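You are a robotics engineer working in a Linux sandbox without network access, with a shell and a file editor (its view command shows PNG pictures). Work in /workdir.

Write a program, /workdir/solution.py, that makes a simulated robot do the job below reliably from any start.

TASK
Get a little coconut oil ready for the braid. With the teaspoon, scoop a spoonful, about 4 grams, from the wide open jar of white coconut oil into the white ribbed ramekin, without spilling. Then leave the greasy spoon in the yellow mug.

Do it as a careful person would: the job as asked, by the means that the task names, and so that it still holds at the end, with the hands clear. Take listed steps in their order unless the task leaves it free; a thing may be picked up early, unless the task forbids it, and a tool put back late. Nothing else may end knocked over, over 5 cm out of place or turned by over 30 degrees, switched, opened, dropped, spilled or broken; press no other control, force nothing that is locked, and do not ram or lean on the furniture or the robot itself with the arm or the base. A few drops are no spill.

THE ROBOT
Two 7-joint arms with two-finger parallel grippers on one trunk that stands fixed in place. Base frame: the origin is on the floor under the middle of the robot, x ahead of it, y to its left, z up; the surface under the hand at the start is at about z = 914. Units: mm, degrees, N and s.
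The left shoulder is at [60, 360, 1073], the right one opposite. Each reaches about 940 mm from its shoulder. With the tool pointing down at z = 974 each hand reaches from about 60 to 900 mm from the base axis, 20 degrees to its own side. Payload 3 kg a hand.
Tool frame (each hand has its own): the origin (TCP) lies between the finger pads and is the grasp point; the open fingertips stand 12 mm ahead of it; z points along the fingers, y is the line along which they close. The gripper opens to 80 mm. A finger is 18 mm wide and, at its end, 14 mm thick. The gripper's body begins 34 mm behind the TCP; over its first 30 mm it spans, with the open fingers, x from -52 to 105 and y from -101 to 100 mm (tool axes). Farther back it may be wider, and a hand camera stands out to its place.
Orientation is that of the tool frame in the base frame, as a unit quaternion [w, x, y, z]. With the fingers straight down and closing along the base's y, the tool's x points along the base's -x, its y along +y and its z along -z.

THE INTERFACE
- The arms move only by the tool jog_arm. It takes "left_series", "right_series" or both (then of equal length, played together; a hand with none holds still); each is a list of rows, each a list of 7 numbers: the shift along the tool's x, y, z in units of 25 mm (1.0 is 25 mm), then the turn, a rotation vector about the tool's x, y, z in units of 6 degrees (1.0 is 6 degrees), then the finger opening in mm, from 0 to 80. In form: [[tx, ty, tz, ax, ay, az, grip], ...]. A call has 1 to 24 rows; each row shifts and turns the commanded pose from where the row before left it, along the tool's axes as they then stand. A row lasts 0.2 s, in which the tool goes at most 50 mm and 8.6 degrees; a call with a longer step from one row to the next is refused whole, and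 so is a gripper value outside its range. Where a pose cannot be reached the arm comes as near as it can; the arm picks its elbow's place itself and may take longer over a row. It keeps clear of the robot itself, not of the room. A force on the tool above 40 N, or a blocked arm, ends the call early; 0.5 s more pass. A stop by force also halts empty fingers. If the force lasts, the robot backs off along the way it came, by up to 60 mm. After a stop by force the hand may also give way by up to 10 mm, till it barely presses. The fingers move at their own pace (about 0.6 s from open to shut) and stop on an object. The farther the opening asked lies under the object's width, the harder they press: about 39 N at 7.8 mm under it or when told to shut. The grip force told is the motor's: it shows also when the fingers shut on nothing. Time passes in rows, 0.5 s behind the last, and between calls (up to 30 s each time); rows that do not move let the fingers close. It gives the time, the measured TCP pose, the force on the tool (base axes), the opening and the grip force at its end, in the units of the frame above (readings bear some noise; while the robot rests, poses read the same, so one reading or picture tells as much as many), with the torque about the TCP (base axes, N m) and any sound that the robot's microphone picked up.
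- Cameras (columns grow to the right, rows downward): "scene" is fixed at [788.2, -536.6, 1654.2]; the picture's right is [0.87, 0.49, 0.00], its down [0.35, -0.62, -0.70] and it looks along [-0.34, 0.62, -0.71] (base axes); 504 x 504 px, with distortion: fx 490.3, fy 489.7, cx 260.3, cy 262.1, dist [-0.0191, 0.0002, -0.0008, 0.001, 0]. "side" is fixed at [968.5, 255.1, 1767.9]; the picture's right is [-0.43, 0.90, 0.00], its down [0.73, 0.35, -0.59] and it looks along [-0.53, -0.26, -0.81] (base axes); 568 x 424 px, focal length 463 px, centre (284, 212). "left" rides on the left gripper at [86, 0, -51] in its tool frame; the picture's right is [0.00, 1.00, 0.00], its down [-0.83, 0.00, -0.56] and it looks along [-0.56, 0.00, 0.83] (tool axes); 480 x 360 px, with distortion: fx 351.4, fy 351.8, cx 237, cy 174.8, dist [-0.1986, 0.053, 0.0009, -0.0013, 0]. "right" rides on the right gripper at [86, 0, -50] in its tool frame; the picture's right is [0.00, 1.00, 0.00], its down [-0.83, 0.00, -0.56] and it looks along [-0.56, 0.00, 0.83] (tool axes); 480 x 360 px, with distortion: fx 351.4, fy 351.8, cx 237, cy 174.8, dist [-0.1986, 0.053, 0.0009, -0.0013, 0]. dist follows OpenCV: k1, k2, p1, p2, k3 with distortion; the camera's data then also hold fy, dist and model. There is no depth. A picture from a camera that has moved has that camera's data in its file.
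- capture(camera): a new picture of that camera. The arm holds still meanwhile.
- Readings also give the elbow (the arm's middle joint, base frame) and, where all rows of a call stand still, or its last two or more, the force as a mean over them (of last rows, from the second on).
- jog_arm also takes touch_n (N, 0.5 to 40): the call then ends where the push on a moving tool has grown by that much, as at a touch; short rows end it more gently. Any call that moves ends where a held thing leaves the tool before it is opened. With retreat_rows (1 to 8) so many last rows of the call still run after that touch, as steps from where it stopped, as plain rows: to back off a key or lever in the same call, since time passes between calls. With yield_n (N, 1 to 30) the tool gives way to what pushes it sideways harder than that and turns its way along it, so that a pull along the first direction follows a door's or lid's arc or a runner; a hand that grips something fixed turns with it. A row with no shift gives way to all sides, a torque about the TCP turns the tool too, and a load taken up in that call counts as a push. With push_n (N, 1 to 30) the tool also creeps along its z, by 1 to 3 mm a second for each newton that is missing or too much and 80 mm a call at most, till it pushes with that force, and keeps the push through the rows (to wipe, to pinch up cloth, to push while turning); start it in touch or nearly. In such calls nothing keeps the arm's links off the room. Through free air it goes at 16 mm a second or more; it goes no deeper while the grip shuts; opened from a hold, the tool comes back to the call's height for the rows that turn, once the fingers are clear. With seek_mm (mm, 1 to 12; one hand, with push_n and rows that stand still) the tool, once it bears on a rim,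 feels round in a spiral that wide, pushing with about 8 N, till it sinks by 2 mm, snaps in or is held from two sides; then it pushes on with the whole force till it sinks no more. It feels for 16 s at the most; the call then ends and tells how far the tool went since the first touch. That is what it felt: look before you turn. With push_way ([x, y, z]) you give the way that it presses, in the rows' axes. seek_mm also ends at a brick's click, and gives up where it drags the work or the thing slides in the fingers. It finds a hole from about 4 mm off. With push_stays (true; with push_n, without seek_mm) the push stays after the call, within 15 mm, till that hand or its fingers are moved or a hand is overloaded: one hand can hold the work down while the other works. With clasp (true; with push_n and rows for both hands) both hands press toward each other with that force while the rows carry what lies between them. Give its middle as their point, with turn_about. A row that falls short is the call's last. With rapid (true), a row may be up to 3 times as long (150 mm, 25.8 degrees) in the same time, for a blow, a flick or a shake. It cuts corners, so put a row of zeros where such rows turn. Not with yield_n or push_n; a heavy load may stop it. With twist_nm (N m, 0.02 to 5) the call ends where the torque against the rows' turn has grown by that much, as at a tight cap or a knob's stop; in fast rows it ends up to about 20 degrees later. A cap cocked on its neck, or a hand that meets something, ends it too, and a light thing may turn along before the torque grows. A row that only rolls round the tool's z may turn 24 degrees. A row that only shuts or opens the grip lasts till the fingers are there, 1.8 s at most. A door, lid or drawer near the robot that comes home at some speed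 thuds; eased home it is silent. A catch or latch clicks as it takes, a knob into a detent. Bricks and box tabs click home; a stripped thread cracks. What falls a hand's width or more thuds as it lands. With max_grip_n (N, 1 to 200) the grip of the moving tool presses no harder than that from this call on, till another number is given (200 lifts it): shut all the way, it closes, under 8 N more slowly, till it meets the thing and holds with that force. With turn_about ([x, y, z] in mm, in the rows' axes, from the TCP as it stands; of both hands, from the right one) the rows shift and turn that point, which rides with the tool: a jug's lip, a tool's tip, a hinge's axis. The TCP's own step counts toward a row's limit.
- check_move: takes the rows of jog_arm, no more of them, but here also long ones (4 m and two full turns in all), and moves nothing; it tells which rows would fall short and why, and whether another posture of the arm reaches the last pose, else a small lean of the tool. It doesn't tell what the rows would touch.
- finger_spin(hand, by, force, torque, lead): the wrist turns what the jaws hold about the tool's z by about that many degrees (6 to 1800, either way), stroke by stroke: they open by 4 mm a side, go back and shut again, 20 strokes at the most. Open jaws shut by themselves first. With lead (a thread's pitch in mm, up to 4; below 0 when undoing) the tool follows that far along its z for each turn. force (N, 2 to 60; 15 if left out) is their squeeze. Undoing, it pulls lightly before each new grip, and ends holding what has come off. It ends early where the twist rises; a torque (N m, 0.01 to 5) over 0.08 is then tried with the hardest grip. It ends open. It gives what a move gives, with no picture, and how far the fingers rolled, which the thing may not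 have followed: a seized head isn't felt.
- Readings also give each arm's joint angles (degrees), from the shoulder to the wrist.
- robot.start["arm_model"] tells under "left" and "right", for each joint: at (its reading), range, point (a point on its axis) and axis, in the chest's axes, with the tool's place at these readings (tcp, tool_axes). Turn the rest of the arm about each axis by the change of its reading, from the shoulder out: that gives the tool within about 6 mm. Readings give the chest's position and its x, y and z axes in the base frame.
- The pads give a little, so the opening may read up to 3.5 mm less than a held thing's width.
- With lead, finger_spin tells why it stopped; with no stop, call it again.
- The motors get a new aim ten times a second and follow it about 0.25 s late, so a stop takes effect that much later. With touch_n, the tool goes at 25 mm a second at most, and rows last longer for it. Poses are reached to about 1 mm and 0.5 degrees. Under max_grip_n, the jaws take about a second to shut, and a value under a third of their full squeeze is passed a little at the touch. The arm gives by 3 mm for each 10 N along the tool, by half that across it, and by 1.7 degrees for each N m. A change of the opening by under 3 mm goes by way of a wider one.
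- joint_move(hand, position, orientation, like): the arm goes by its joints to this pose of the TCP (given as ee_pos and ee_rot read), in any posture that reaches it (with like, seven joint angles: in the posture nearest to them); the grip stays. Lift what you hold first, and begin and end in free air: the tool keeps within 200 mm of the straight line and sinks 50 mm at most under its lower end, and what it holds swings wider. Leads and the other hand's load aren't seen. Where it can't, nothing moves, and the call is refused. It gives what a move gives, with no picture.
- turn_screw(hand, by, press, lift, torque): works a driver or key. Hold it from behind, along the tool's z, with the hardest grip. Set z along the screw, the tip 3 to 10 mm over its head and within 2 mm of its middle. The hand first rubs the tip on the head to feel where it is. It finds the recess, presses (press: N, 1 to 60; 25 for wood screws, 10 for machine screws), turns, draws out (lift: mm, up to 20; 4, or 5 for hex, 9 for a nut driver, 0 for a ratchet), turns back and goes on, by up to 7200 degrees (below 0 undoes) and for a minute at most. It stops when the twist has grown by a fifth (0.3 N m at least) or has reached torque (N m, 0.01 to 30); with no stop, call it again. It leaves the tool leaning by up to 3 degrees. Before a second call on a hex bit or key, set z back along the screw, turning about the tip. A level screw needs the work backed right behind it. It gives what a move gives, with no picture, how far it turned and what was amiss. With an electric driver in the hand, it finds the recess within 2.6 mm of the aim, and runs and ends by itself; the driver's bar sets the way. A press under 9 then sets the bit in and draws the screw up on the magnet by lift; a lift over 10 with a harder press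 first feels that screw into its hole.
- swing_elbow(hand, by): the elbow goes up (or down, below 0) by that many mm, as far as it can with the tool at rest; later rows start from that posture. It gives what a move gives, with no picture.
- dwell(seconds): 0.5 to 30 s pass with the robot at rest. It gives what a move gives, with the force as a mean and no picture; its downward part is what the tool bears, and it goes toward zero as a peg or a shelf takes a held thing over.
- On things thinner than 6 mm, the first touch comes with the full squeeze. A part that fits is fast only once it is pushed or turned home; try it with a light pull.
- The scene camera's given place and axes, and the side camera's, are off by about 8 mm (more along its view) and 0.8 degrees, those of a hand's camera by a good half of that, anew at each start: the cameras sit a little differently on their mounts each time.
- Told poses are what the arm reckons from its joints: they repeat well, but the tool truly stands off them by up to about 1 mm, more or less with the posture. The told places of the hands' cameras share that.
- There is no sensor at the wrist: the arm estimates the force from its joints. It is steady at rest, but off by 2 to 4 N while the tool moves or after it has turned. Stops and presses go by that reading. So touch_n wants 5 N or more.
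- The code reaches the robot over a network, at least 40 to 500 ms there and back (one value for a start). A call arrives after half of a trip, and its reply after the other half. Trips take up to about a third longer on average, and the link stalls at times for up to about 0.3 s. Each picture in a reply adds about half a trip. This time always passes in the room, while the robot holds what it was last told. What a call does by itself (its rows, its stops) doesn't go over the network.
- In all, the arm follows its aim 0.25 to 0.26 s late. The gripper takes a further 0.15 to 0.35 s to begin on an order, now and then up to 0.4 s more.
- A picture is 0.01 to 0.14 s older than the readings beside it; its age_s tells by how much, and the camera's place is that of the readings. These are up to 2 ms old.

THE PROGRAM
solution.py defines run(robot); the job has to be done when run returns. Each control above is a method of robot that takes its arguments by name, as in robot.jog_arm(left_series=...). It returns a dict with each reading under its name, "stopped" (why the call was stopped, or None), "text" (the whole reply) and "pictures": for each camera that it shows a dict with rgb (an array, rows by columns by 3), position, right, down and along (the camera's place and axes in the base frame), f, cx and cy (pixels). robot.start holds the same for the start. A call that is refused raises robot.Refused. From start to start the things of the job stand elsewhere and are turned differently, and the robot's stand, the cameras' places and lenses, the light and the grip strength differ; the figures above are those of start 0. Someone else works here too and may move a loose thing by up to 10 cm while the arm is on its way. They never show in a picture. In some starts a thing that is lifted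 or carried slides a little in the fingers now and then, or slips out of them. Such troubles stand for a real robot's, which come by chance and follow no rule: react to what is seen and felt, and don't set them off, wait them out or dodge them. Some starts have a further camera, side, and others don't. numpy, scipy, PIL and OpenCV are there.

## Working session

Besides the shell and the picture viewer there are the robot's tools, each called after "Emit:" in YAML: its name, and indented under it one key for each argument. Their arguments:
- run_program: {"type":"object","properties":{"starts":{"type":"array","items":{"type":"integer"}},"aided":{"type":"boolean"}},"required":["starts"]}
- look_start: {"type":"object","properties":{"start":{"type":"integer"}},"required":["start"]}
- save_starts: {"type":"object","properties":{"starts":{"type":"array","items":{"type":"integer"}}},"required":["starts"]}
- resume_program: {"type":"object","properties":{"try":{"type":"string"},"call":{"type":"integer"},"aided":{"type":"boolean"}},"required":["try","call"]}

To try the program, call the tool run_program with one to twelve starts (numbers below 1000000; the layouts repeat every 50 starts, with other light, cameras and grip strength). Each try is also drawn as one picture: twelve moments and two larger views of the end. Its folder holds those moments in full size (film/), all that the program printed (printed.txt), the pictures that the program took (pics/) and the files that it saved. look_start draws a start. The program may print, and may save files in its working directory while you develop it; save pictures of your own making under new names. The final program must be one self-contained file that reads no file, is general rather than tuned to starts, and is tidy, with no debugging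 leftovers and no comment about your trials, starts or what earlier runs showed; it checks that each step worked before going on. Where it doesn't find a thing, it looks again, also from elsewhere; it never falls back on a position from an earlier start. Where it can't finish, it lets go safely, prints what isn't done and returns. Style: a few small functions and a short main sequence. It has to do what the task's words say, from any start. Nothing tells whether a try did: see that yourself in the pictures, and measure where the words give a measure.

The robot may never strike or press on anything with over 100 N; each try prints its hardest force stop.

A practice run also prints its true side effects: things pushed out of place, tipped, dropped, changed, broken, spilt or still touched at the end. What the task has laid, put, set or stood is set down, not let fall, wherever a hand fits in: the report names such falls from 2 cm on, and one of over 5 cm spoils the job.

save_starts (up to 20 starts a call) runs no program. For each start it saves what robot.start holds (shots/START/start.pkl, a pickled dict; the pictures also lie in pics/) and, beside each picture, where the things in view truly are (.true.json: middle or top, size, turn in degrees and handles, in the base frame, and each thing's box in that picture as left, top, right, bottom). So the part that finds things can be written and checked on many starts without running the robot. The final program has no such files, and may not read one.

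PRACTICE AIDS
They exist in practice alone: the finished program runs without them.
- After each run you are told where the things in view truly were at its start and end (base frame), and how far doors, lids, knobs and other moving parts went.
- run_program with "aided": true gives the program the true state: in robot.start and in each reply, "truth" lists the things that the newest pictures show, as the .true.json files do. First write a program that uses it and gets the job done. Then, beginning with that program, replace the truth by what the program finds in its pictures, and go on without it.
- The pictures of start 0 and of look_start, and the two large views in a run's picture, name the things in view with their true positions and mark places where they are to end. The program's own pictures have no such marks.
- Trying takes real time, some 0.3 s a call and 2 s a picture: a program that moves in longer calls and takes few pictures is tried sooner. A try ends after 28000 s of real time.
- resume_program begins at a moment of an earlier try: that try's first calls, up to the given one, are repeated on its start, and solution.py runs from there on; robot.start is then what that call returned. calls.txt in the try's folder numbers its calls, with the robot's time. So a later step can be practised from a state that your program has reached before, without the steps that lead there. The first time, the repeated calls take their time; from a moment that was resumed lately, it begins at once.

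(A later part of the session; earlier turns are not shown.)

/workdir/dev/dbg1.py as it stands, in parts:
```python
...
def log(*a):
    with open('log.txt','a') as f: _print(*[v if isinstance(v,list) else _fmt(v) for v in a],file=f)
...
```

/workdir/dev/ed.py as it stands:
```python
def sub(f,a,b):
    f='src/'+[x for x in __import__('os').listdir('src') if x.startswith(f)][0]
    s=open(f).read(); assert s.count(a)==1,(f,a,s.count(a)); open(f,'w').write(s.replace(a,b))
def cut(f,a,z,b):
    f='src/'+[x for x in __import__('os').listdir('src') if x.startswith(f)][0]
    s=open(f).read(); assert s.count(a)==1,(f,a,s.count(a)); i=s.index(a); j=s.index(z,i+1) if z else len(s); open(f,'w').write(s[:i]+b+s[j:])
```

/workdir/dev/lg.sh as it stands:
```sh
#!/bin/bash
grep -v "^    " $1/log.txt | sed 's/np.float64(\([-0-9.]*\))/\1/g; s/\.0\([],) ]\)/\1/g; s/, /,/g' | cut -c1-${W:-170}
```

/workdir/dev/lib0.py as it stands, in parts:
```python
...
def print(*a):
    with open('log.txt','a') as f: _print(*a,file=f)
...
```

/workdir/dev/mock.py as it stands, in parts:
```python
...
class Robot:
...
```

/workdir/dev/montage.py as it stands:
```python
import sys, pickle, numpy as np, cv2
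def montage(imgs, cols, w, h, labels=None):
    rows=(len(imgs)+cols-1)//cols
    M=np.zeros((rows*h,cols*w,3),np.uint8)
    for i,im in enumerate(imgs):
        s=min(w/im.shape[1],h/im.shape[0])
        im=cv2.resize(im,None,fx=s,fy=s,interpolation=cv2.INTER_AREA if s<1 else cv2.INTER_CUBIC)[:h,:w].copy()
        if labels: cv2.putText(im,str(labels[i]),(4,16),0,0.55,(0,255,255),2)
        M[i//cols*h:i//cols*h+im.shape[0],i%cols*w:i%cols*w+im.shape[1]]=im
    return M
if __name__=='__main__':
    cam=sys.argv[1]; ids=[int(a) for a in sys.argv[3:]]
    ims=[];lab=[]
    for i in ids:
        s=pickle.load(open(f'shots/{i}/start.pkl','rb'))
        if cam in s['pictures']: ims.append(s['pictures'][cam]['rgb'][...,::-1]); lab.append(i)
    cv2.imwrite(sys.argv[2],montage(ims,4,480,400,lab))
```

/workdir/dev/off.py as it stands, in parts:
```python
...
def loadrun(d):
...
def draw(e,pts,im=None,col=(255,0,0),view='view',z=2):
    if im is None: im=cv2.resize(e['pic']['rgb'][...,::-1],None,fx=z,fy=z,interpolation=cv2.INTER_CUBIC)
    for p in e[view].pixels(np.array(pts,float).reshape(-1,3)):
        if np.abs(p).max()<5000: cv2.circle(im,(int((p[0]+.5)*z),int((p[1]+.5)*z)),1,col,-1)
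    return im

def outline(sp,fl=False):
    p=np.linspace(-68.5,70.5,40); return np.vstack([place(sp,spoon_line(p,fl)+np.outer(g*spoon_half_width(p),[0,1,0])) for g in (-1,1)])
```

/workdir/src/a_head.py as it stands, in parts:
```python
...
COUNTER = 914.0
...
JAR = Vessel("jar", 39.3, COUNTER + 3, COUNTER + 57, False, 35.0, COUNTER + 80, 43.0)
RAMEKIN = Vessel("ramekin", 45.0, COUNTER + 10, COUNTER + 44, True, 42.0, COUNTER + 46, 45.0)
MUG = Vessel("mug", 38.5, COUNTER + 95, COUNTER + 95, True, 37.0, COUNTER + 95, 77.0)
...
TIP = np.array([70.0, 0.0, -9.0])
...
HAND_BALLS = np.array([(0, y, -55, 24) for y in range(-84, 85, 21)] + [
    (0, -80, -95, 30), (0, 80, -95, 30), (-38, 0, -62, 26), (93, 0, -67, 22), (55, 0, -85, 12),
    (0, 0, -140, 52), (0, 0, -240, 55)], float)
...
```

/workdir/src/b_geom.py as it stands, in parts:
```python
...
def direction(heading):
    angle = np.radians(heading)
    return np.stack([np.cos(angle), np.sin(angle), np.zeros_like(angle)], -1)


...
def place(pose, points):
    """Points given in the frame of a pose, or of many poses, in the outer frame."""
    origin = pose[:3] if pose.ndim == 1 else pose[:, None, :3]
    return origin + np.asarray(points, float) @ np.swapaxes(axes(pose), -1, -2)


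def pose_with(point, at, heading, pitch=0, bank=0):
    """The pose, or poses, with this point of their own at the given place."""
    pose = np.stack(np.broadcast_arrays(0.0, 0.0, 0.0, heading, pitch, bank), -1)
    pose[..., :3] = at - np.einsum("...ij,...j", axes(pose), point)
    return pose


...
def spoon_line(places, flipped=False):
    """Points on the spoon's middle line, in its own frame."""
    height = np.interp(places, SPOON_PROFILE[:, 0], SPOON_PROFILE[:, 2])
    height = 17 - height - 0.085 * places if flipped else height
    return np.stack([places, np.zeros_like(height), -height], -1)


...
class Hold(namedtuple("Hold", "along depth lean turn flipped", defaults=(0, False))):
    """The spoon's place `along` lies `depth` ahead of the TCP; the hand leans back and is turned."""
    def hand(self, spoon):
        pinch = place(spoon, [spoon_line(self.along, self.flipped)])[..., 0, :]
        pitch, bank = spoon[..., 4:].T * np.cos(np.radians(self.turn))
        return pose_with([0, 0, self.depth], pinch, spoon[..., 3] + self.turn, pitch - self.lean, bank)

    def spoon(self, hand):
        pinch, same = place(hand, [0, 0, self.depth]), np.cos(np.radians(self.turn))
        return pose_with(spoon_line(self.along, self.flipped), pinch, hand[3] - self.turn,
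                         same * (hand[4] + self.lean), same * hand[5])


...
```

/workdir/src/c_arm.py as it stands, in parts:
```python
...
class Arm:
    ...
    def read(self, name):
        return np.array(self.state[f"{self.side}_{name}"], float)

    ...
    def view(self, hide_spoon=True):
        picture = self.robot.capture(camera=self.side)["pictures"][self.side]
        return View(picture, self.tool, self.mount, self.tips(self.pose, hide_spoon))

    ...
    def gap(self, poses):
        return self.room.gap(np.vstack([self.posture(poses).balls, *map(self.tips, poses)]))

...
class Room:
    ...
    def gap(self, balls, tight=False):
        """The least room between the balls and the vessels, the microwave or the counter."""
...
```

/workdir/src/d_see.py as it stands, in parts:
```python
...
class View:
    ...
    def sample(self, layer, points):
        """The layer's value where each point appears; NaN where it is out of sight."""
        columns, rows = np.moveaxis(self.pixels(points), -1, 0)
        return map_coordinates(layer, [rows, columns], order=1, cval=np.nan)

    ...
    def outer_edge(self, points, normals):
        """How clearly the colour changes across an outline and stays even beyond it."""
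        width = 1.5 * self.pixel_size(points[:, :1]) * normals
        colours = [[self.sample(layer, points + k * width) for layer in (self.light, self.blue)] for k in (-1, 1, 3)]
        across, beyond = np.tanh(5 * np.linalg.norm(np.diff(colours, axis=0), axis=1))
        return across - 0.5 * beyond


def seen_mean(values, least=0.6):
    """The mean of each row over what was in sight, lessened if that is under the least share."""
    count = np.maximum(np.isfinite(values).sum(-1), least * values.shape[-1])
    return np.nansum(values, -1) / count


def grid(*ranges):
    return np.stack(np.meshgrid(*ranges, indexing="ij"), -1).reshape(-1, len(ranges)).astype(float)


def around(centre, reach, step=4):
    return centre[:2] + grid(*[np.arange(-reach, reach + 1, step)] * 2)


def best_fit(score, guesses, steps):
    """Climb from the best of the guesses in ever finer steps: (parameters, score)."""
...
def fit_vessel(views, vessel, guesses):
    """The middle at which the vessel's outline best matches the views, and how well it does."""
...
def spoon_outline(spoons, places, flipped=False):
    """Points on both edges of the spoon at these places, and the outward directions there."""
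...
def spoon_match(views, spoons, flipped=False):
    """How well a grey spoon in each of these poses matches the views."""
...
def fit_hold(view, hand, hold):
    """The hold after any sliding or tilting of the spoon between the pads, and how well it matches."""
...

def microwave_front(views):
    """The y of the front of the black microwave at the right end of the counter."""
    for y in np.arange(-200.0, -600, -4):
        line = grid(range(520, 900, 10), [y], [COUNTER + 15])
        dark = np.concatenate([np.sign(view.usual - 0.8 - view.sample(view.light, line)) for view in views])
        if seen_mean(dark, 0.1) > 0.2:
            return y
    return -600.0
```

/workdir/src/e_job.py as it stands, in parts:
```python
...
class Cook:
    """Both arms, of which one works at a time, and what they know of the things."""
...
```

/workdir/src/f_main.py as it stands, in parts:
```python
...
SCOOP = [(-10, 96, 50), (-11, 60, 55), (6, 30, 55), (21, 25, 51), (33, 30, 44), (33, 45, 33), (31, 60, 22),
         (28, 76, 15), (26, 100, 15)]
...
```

View /workdir/tmp/m.png

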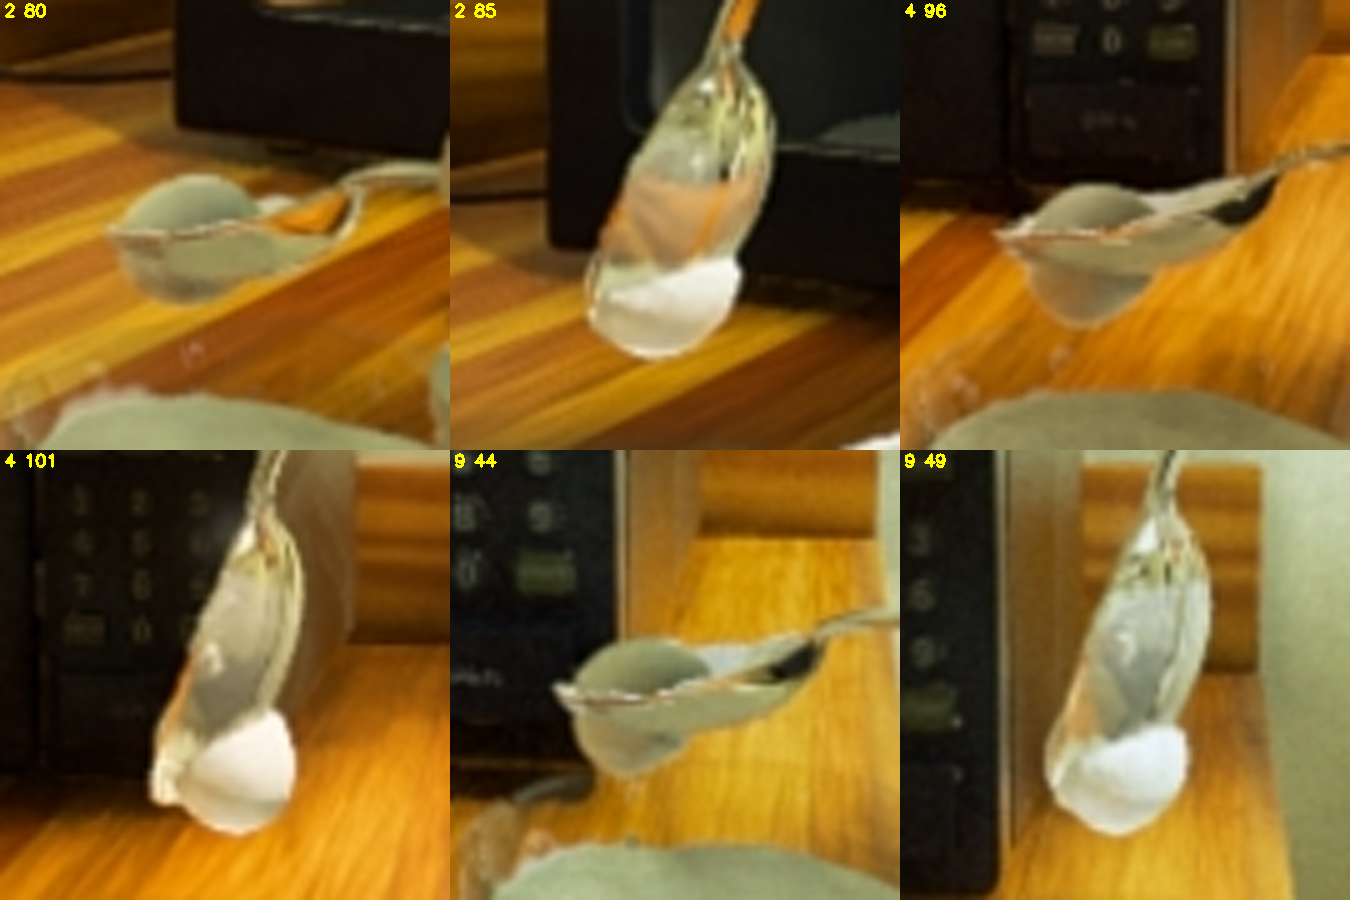

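View /workdir/runs/024_start59/film.png

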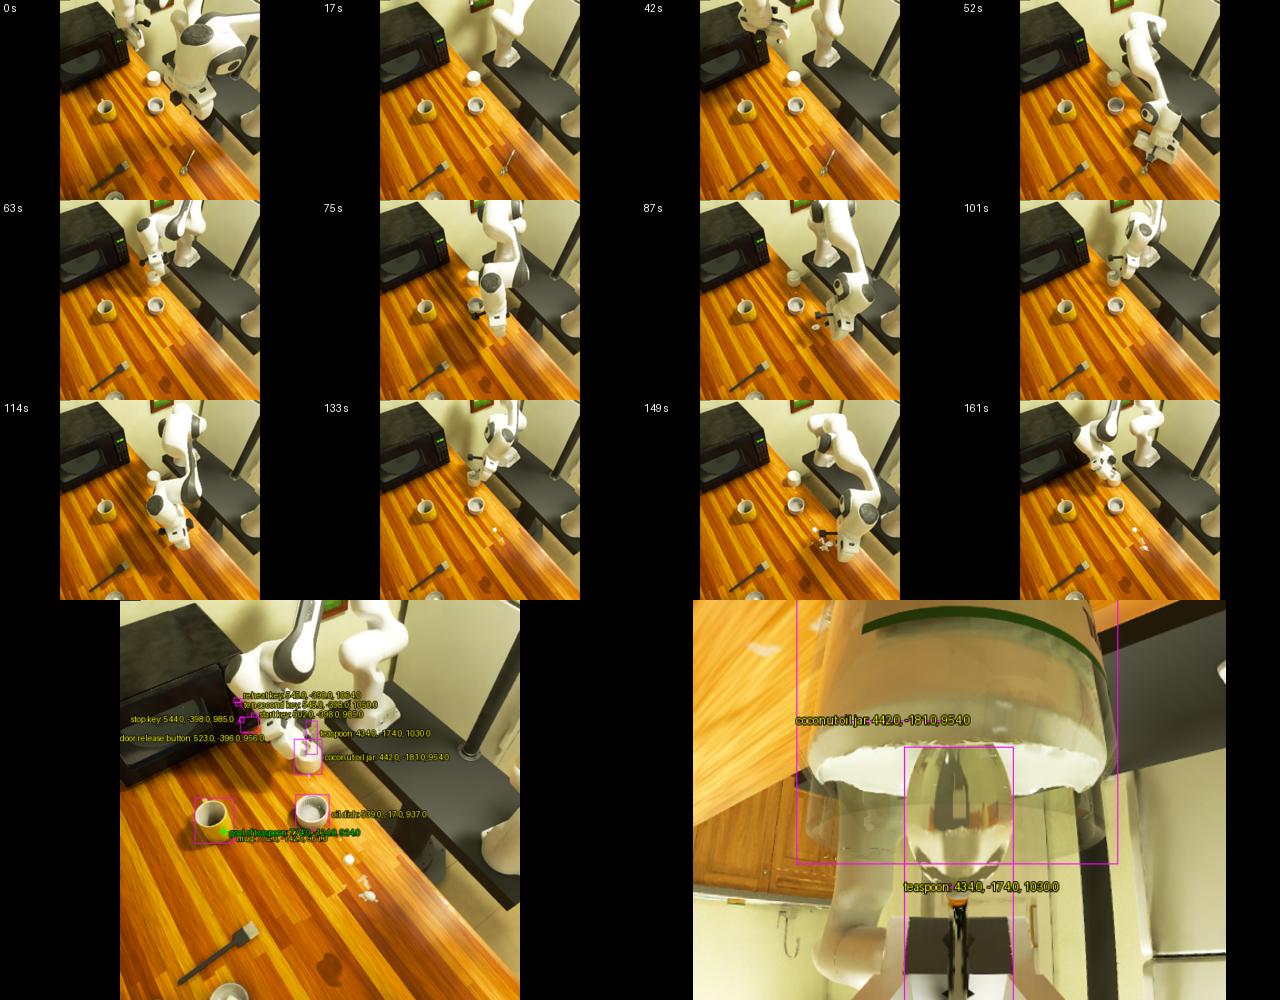

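```bash
cd /workdir && for d in runs/0{17,18,19,20,21,22,23,24}*; do echo "$d: $(grep -E '^> (grasp|lay_down|locate|stow|find_spoon)|left the tool' $d/log.txt | sed -E 's/^> (grasp) .*/G/; s/^> lay_down.*/L/; s/^> locate (.).*/\1/; s/^> stow.*/S/; s/^> find.*/F/; s/^STOP.*row ([0-9]+).*/SLIP\1/' | tr '\n' ' ') | $(grep '^ hold' $d/log.txt | sed -E 's/np.float64//g; s/^ hold \(+([-0-9.]+).*/\1/' | tr '\n' ' ')"; done
cat > dev/t23.py <<'E'
exec(open('dev/mock.py').read().split("if __name__")[0])
W=dict(c={},gap=99); r=Robot(); cook=Cook(r); arm=cook.arms[1]
def body(hand):
    P=[(x,s*y,z) for x in (-9,0,9) for s in (-1,1) for y,z in [(3,12),(10,12),(17,12),(17,0),(3,0),(3,-10),(22,-10),(3,-20),(30,-20),(33,-34),(3,-34)]]
    return place(hand,P)
def clear(P,v):
    rr=np.hypot(P[:,0],P[:,1]); side=np.maximum(np.maximum(v.mouth-rr,rr-v.ring-3),0)
    return np.hypot(side,np.maximum(P[:,2]-v.top,0)).min()
for name,v,path in [('scoop',JAR,SCOOP),('wipe',RAMEKIN,[(25,75,30),(28,20,40),(28,4,40),(10,4,52),(-15,4,70),(-15,30,70)]),('stow60',MUG,[(26,12,60)]),('stow70',MUG,[(20,12,70)]),('stow55',MUG,[(28,12,55)]),('stow80',MUG,[(25,12,80)])]:
  cook.room.centres={v:np.zeros(2)}; cook.room.microwave=-900
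  for along,lean in ((-13,35),(-7,40),(0,42),(7,42),(14,44)):
    hold=Hold(along,8,lean); a,h,p=np.transpose(path); sp=pose_with(TIP,np.c_[a,0*a,COUNTER+h],0.,p); H=hold.hand(sp)
    print(name,along,'fingers',np.array([clear(body(x),v) for x in H]),'spoon',np.array([clear(place(x,spoon_line(np.linspace(-69,70,60))+[0,0,2]),v) for x in sp]),'hand',np.array([cook.room.gap(np.c_[place(x,HAND_BALLS[:,:3]),HAND_BALLS[:,3]],tight=True) for x in H]))
E
python dev/t23.py
```

```text
runs/017_start2:  | 
runs/018_start3:  | 
runs/019_start12:  | 
runs/019_start3:   24 l 40.9 8 [582, 124, 948] [150, 0] w 0.0 F [0, 1, 0] q [24, 13, 1, 121, 0, 46, -6] stopped in row 8 (left hand): the held thing left the tool; the commanded pose is now the measured one  | 
runs/019_start5:  | 
runs/019_start6:  | 
runs/020_start0: G L SLIP6 F G G G L G G L SLIP1 F G G G G G G G G  | 
runs/020_start1: G L G j r S m m  | -14.1 -14.1 -13.99 
runs/020_start10: G G G G G G G G  | 
runs/020_start3: G G G G G L SLIP1 F G G G G G G G G  | 
runs/020_start4: G G G G G L G j r S m m  | -13.91 -13.69 -13.27 
runs/020_start7: G L G L G L G L G F SLIP3 G L G G G L G F SLIP2 G L G L G L G L G L G L G L G L  | 
runs/021_start0: G L SLIP7 F G L SLIP6 F  | 
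runs/021_start10: G L SLIP5 F G L G F G j r S m m  | -13.65 -11.78 -7.42 
runs/021_start12: G G L G j  | 
runs/021_start3: G L SLIP7 F G  | 
runs/021_start7: G L SLIP9 F G j SLIP8 F G j  | 
runs/021_start8: G G L SLIP8 F G F G L G F G  | 
runs/022_start12: G L G j r S m m  | -12.94 -11.21 -9.49 
runs/022_start5: G F G j r S m m  | -13.58 -13.54 -13.76 
runs/022_start7: G L G j r S m m  | -13.65 -3.23 -3.0 
runs/022_start8: G F G L G j r S m m  | -12.64 -12.52 -12.26 
runs/023_start2: G L G j SLIP7 F G j  | -13.16 -12.53 -13.24 -13.31 -12.63 
runs/023_start4: G F G L G j  | -13.39 -12.64 -13.01 -12.71 -12.6 
runs/023_start9: G j  | -12.68 -12.08 -12.05 -12.05 -12.16 
runs/024_start59: G j j j j  | -6.9 -6.9 -6.86 -6.19 -6.9 -7.28 -0.04 0.64 0.15 -0.34 3.53 7.01 9.56 
scoop -13 fingers [75. 42. 11.  6.  5.  6.  8. 16. 39.] spoon [27.  7.  6.  8.  3.  3.  5.  8. 20.] hand [106.  66.  42.  46.  46.  49.  51.  60.  83.]
scoop -7 fingers [71. 38.  8.  4.  1.  3.  6. 14. 36.] spoon [27.  7.  6.  8.  3.  3.  5.  8. 20.] hand [112.  71.  48.  44.  43.  47.  49.  57.  80.]
scoop 0 fingers [66. 33.  5.  0.  5.  0.  2. 10. 34.] spoon [27.  7.  6.  8.  3.  3.  5.  8. 20.] hand [110.  71.  46.  40.  40.  44.  45.  54.  77.]
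scoop 7 fingers [61. 28.  2.  5. 10.  4.  0.  8. 32.] spoon [27.  7.  6.  8.  3.  3.  5.  8. 20.] hand [105.  67.  41.  35.  35.  41.  43.  51.  74.]
scoop 14 fingers [57. 23.  0.  9. 13.  9.  4.  7. 31.] spoon [27.  7.  6.  8.  3.  3.  5.  8. 20.] hand [100.  66.  36.  30.  31.  37.  39.  47.  71.]
wipe -13 fingers [66. 24.  8. 18. 28. 54.] spoon [33. 15. 11. 17. 13. 18.] hand [110.  66.  50.  50.  31.  54.]
wipe -7 fingers [63. 21.  5. 16. 23. 49.] spoon [33. 15. 11. 17. 13. 18.] hand [107.  64.  48.  55.  36.  60.]
wipe 0 fingers [61. 18.  5. 13. 19. 44.] spoon [33. 15. 11. 17. 13. 18.] hand [104.  60.  44.  53.  36.  59.]
wipe 7 fingers [58. 17. 10.  8. 15. 38.] spoon [33. 15. 11. 17. 13. 18.] hand [101.  56.  40.  48.  33.  55.]
wipe 14 fingers [55. 18. 15.  7. 10. 33.] spoon [33. 15. 11. 17. 13. 18.] hand [97. 52. 36. 43. 33. 54.]
stow60 -13 fingers [7.] spoon [7.] hand [22.]
stow60 -7 fingers [10.] spoon [7.] hand [20.]
stow60 0 fingers [6.] spoon [7.] hand [15.]
stow60 7 fingers [3.] spoon [7.] hand [9.]
stow60 14 fingers [2.] spoon [7.] hand [4.]
stow70 -13 fingers [12.] spoon [19.] hand [23.]
stow70 -7 fingers [10.] spoon [19.] hand [20.]
stow70 0 fingers [4.] spoon [19.] hand [15.]
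stow70 7 fingers [0.] spoon [19.] hand [9.]
stow70 14 fingers [0.] spoon [19.] hand [4.]
stow55 -13 fingers [3.] spoon [0.] hand [20.]
stow55 -7 fingers [7.] spoon [0.] hand [18.]
stow55 0 fingers [7.] spoon [0.] hand [13.]
stow55 7 fingers [5.] spoon [0.] hand [8.]
stow55 14 fingers [4.] spoon [0.] hand [3.]
stow80 -13 fingers [5.] spoon [14.] hand [22.]
stow80 -7 fingers [1.] spoon [14.] hand [19.]
stow80 0 fingers [0.] spoon [14.] hand [15.]
stow80 7 fingers [1.] spoon [14.] hand [9.]
stow80 14 fingers [0.] spoon [14.] hand [5.]
```

```bash
cd /workdir && python - <<'E'
exec(open('dev/ed.py').read())
sub('d','''def microwave_front(''','''def fit_lump(view, spoon):
    """The grams of oil on the spoon. A lump is an egg, which shows darker than the film round it."""
    outward = direction(np.arange(0, 360, 10))

    def score(eggs):
        along, aside, length, width = eggs.T[..., None]
        rim = np.stack(np.broadcast_arrays(along + length * outward[:, 0], aside + width * outward[:, 1], -7), -1)
        inner, inside, outside, outer = (view.sample(view.blue, place(spoon, rim + off * outward))
                                         for off in (-2, -0.6, 0.6, 1.5))
        edge = np.tanh(10 * (outside - inside)) - 0.5 * np.tanh(4 * np.abs(inner - inside) + 4 * np.abs(outer - outside))
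        return seen_mean(edge) * (width[:, 0] > 3) * (np.abs(np.log(length / width)[:, 0] - 0.2) < 0.35)

    along, aside, stretch, width = grid(range(42, 66), range(-4, 5), (1, 1.15, 1.3, 1.45), np.arange(4, 13, 0.6)).T
    egg, match = best_fit(score, np.c_[along, aside, stretch * width, width], (0.5, 0.5, 0.5, 0.5))
    return egg, match


def microwave_front(''')
E
cat > dev/t24.py <<'E'
exec(open('dev/off.py').read())
ims=[];lab=[]
for d in sys.argv[1:]:
    for e in loadrun(d):
        if e['tag'] in('check_hold','weigh'):
            t=time.time(); h,m=fit_hold(e['bare'],e['hand'],e['hold']); sp=h.spoon(e['hand']); egg,match=fit_lump(e['bare'],sp)
            g=4.19e-3*egg[2]*egg[3]**2
            print(d[5:],e['n'],'pitch',round(sp[4]),egg,round(match,2),'g',round(g,1),round(time.time()-t,1))
            o=direction(np.arange(0,360,15)); im=draw(e,place(sp,o*[egg[2],egg[3],0]+[egg[0],egg[1],-7]))
            ims.append(im[40:480,340:620]); lab.append(f'{e["n"]} {match:.2f} {g:.1f}')
cv2.imwrite('tmp/m.png',montage(ims,12,140,220,lab))
E
python dev/t24.py runs/023* runs/024*
```

```text
023_start2 68 pitch 9 [47.6 -1.6  3.6  3.9] 0.48 g 0.2 1.0
023_start2 71 pitch 51 [62.1  2.4  4.6  5.4] 0.38 g 0.6 1.0
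023_start2 75 pitch 17 [54.7  1.  13.2 10.1] 0.8 g 5.7 1.0
023_start2 82 pitch 43 [54.3  1.1 12.2  9.7] 0.73 g 4.8 1.0
023_start2 84 pitch 63 [62.4  3.1  3.4  3.9] 0.4 g 0.2 1.0
023_start4 85 pitch 6 [46.9  2.1  7.9  7. ] 0.35 g 1.6 0.7
023_start4 88 pitch 51 [65.   2.4  4.9  4.5] 0.37 g 0.4 1.0
023_start4 92 pitch 17 [54.2  0.6 11.2  9. ] 0.79 g 3.8 1.1
023_start4 98 pitch 43 [57.1  0.9 10.3  9.1] 0.84 g 3.6 1.1
023_start4 100 pitch 70 [62.5  1.4  3.6  3.9] 0.36 g 0.2 1.1
023_start9 32 pitch 4 [48.6  0.7  8.9  6.1] 0.41 g 1.4 0.7
023_start9 35 pitch 52 [52.2 -3.2  6.7  5.1] 0.39 g 0.7 0.6
023_start9 39 pitch 17 [55.1  0.6 11.4  8.9] 0.87 g 3.8 0.5
023_start9 46 pitch 44 [58.1  0.7 10.2  9.3] 0.69 g 3.7 0.5
023_start9 48 pitch 70 [62.4  2.5  3.8  3.9] 0.45 g 0.2 0.5
024_start59 32 pitch 9 [46.7 -1.4  4.5  4.6] 0.46 g 0.4 0.6
024_start59 38 pitch 18 [54.4 -0.5 10.6  8.9] 0.85 g 3.5 0.5
024_start59 43 pitch 67 [55.1 -0.8  8.8  8.1] 0.69 g 2.4 0.5
024_start59 45 pitch 11 [55.5 -0.9  8.8  8.3] 0.57 g 2.5 0.5
024_start59 49 pitch 9 [55.5 -0.9  8.5  8.3] 0.65 g 2.4 0.5
024_start59 55 pitch 18 [54.  -0.7 13.4  9.9] 0.86 g 5.6 0.6
024_start59 60 pitch 68 [53.8 -4.1  5.1  4. ] 0.33 g 0.3 0.9
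024_start59 62 pitch 12 [54.2 -0.9  6.7  4.7] 0.29 g 0.6 0.6
024_start59 66 pitch 13 [60.7 -0.1  4.6  3.6] 0.87 g 0.2 0.6
024_start59 72 pitch 15 [54.6 -0.2 11.2  9. ] 0.86 g 3.8 0.6
024_start59 77 pitch 68 [55.1 -3.2  3.6  3.9] 0.4 g 0.2 0.6
024_start59 79 pitch 28 [54.9 -2.2  3.9  3.4] 0.43 g 0.2 0.6
024_start59 83 pitch 15 [45.4 -1.6  5.3  4.2] 0.3 g 0.4 0.6
```

View /workdir/tmp/m.png

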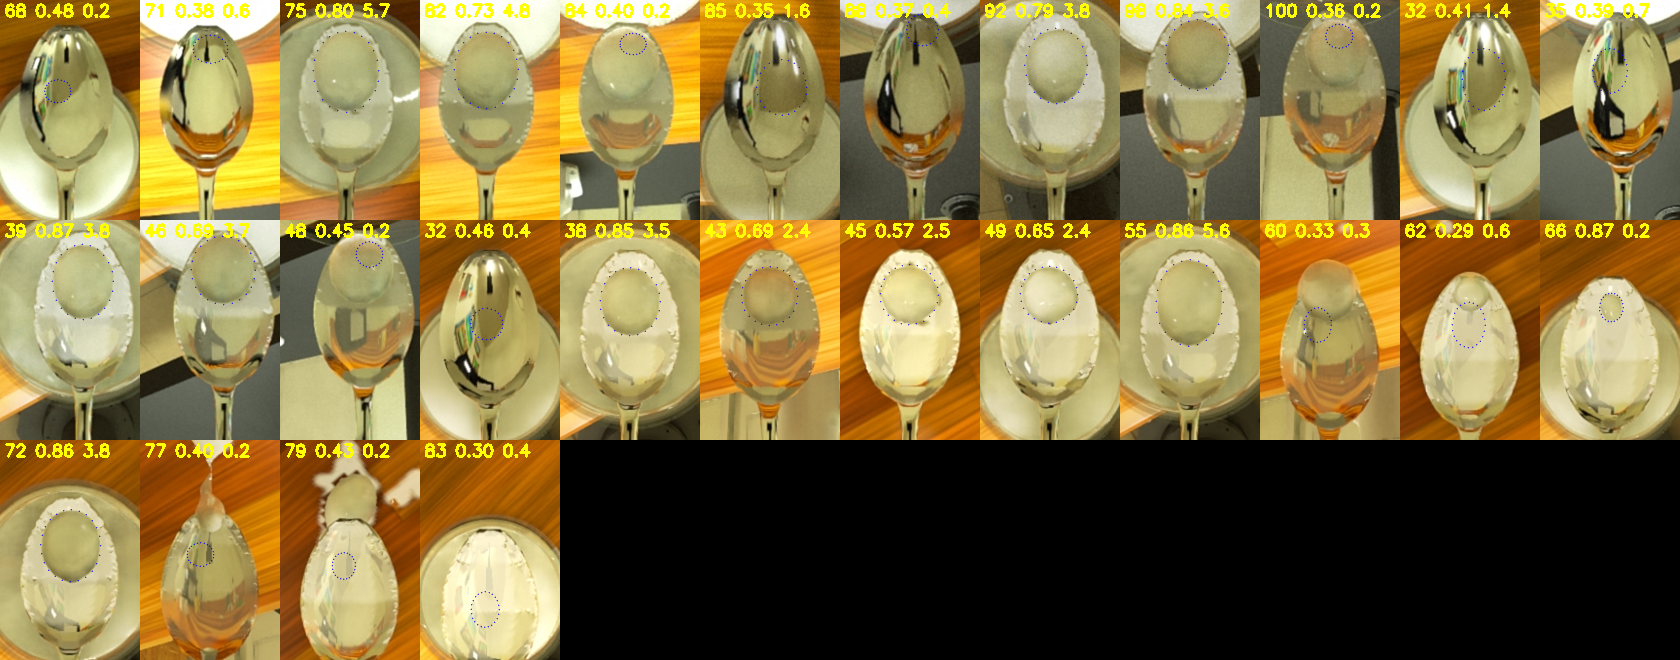

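```bash
cd /workdir && cat > dev/t25.py <<'E'
exec(open('dev/off.py').read())
def in_mug(views,centre):
    def spoons(f):
        heading,pitch,ahead,aside=f.T
        tips=np.r_[centre,COUNTER+4]+ahead[:,None]*direction(heading)+aside[:,None]*direction(heading+90)
        return pose_with(TIP,tips,heading,pitch)
    def score(f):
        return seen_mean(np.hstack([v.outer_edge(*spoon_outline(spoons(f),np.linspace(-69,70,40))) for v in views]))
    f,m=best_fit(score,grid(range(0,360,3),range(54,66,3),range(20,36,3),range(-12,13,2)),(1,1,1,1))
    return spoons(f[None])[0],f,m
ims=[];lab=[]
for d in sys.argv[1:]:
    for e in loadrun(d):
        if e['tag']=='locate_mug':
            t=time.time(); c,_=fit_vessel([e['view']],MUG,around(e['centres']['mug'],20)); sp,f,m=in_mug([e['view']],c)
            print(d[5:],e['n'],f,round(m,2),round(spoon_match([e['view']],sp[None])[0],2),round(time.time()-t,1))
            ims.append(draw(e,outline(sp))); lab.append(f'{e["n"]} {m:.2f}')
cv2.imwrite('tmp/m.png',montage(ims,4,440,330,lab))
E
python dev/t25.py runs/022*
```

```text
022_start12 64 [269.6  51.6  25.2 -12.4] 0.26 -0.05 2.8
022_start12 73 [270.1  58.8  20.1   0.2] 0.56 0.43 2.4
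022_start5 66 [124.4  54.4  23.9 -13.9] 0.33 -0.12 2.8
022_start5 75 [270.4  56.   27.3  -1.4] 0.63 0.52 2.6
022_start7 61 [268.1  56.6  24.3  11.2] 0.29 -0.11 2.7
022_start7 71 [119.4  58.6  24.4  -0.8] 0.55 0.45 2.8
022_start8 81 [192.9  54.   30.9  11.2] 0.31 0.05 2.3
022_start8 90 [130.2  57.1  22.4  -0.2] 0.54 0.39 2.4
```

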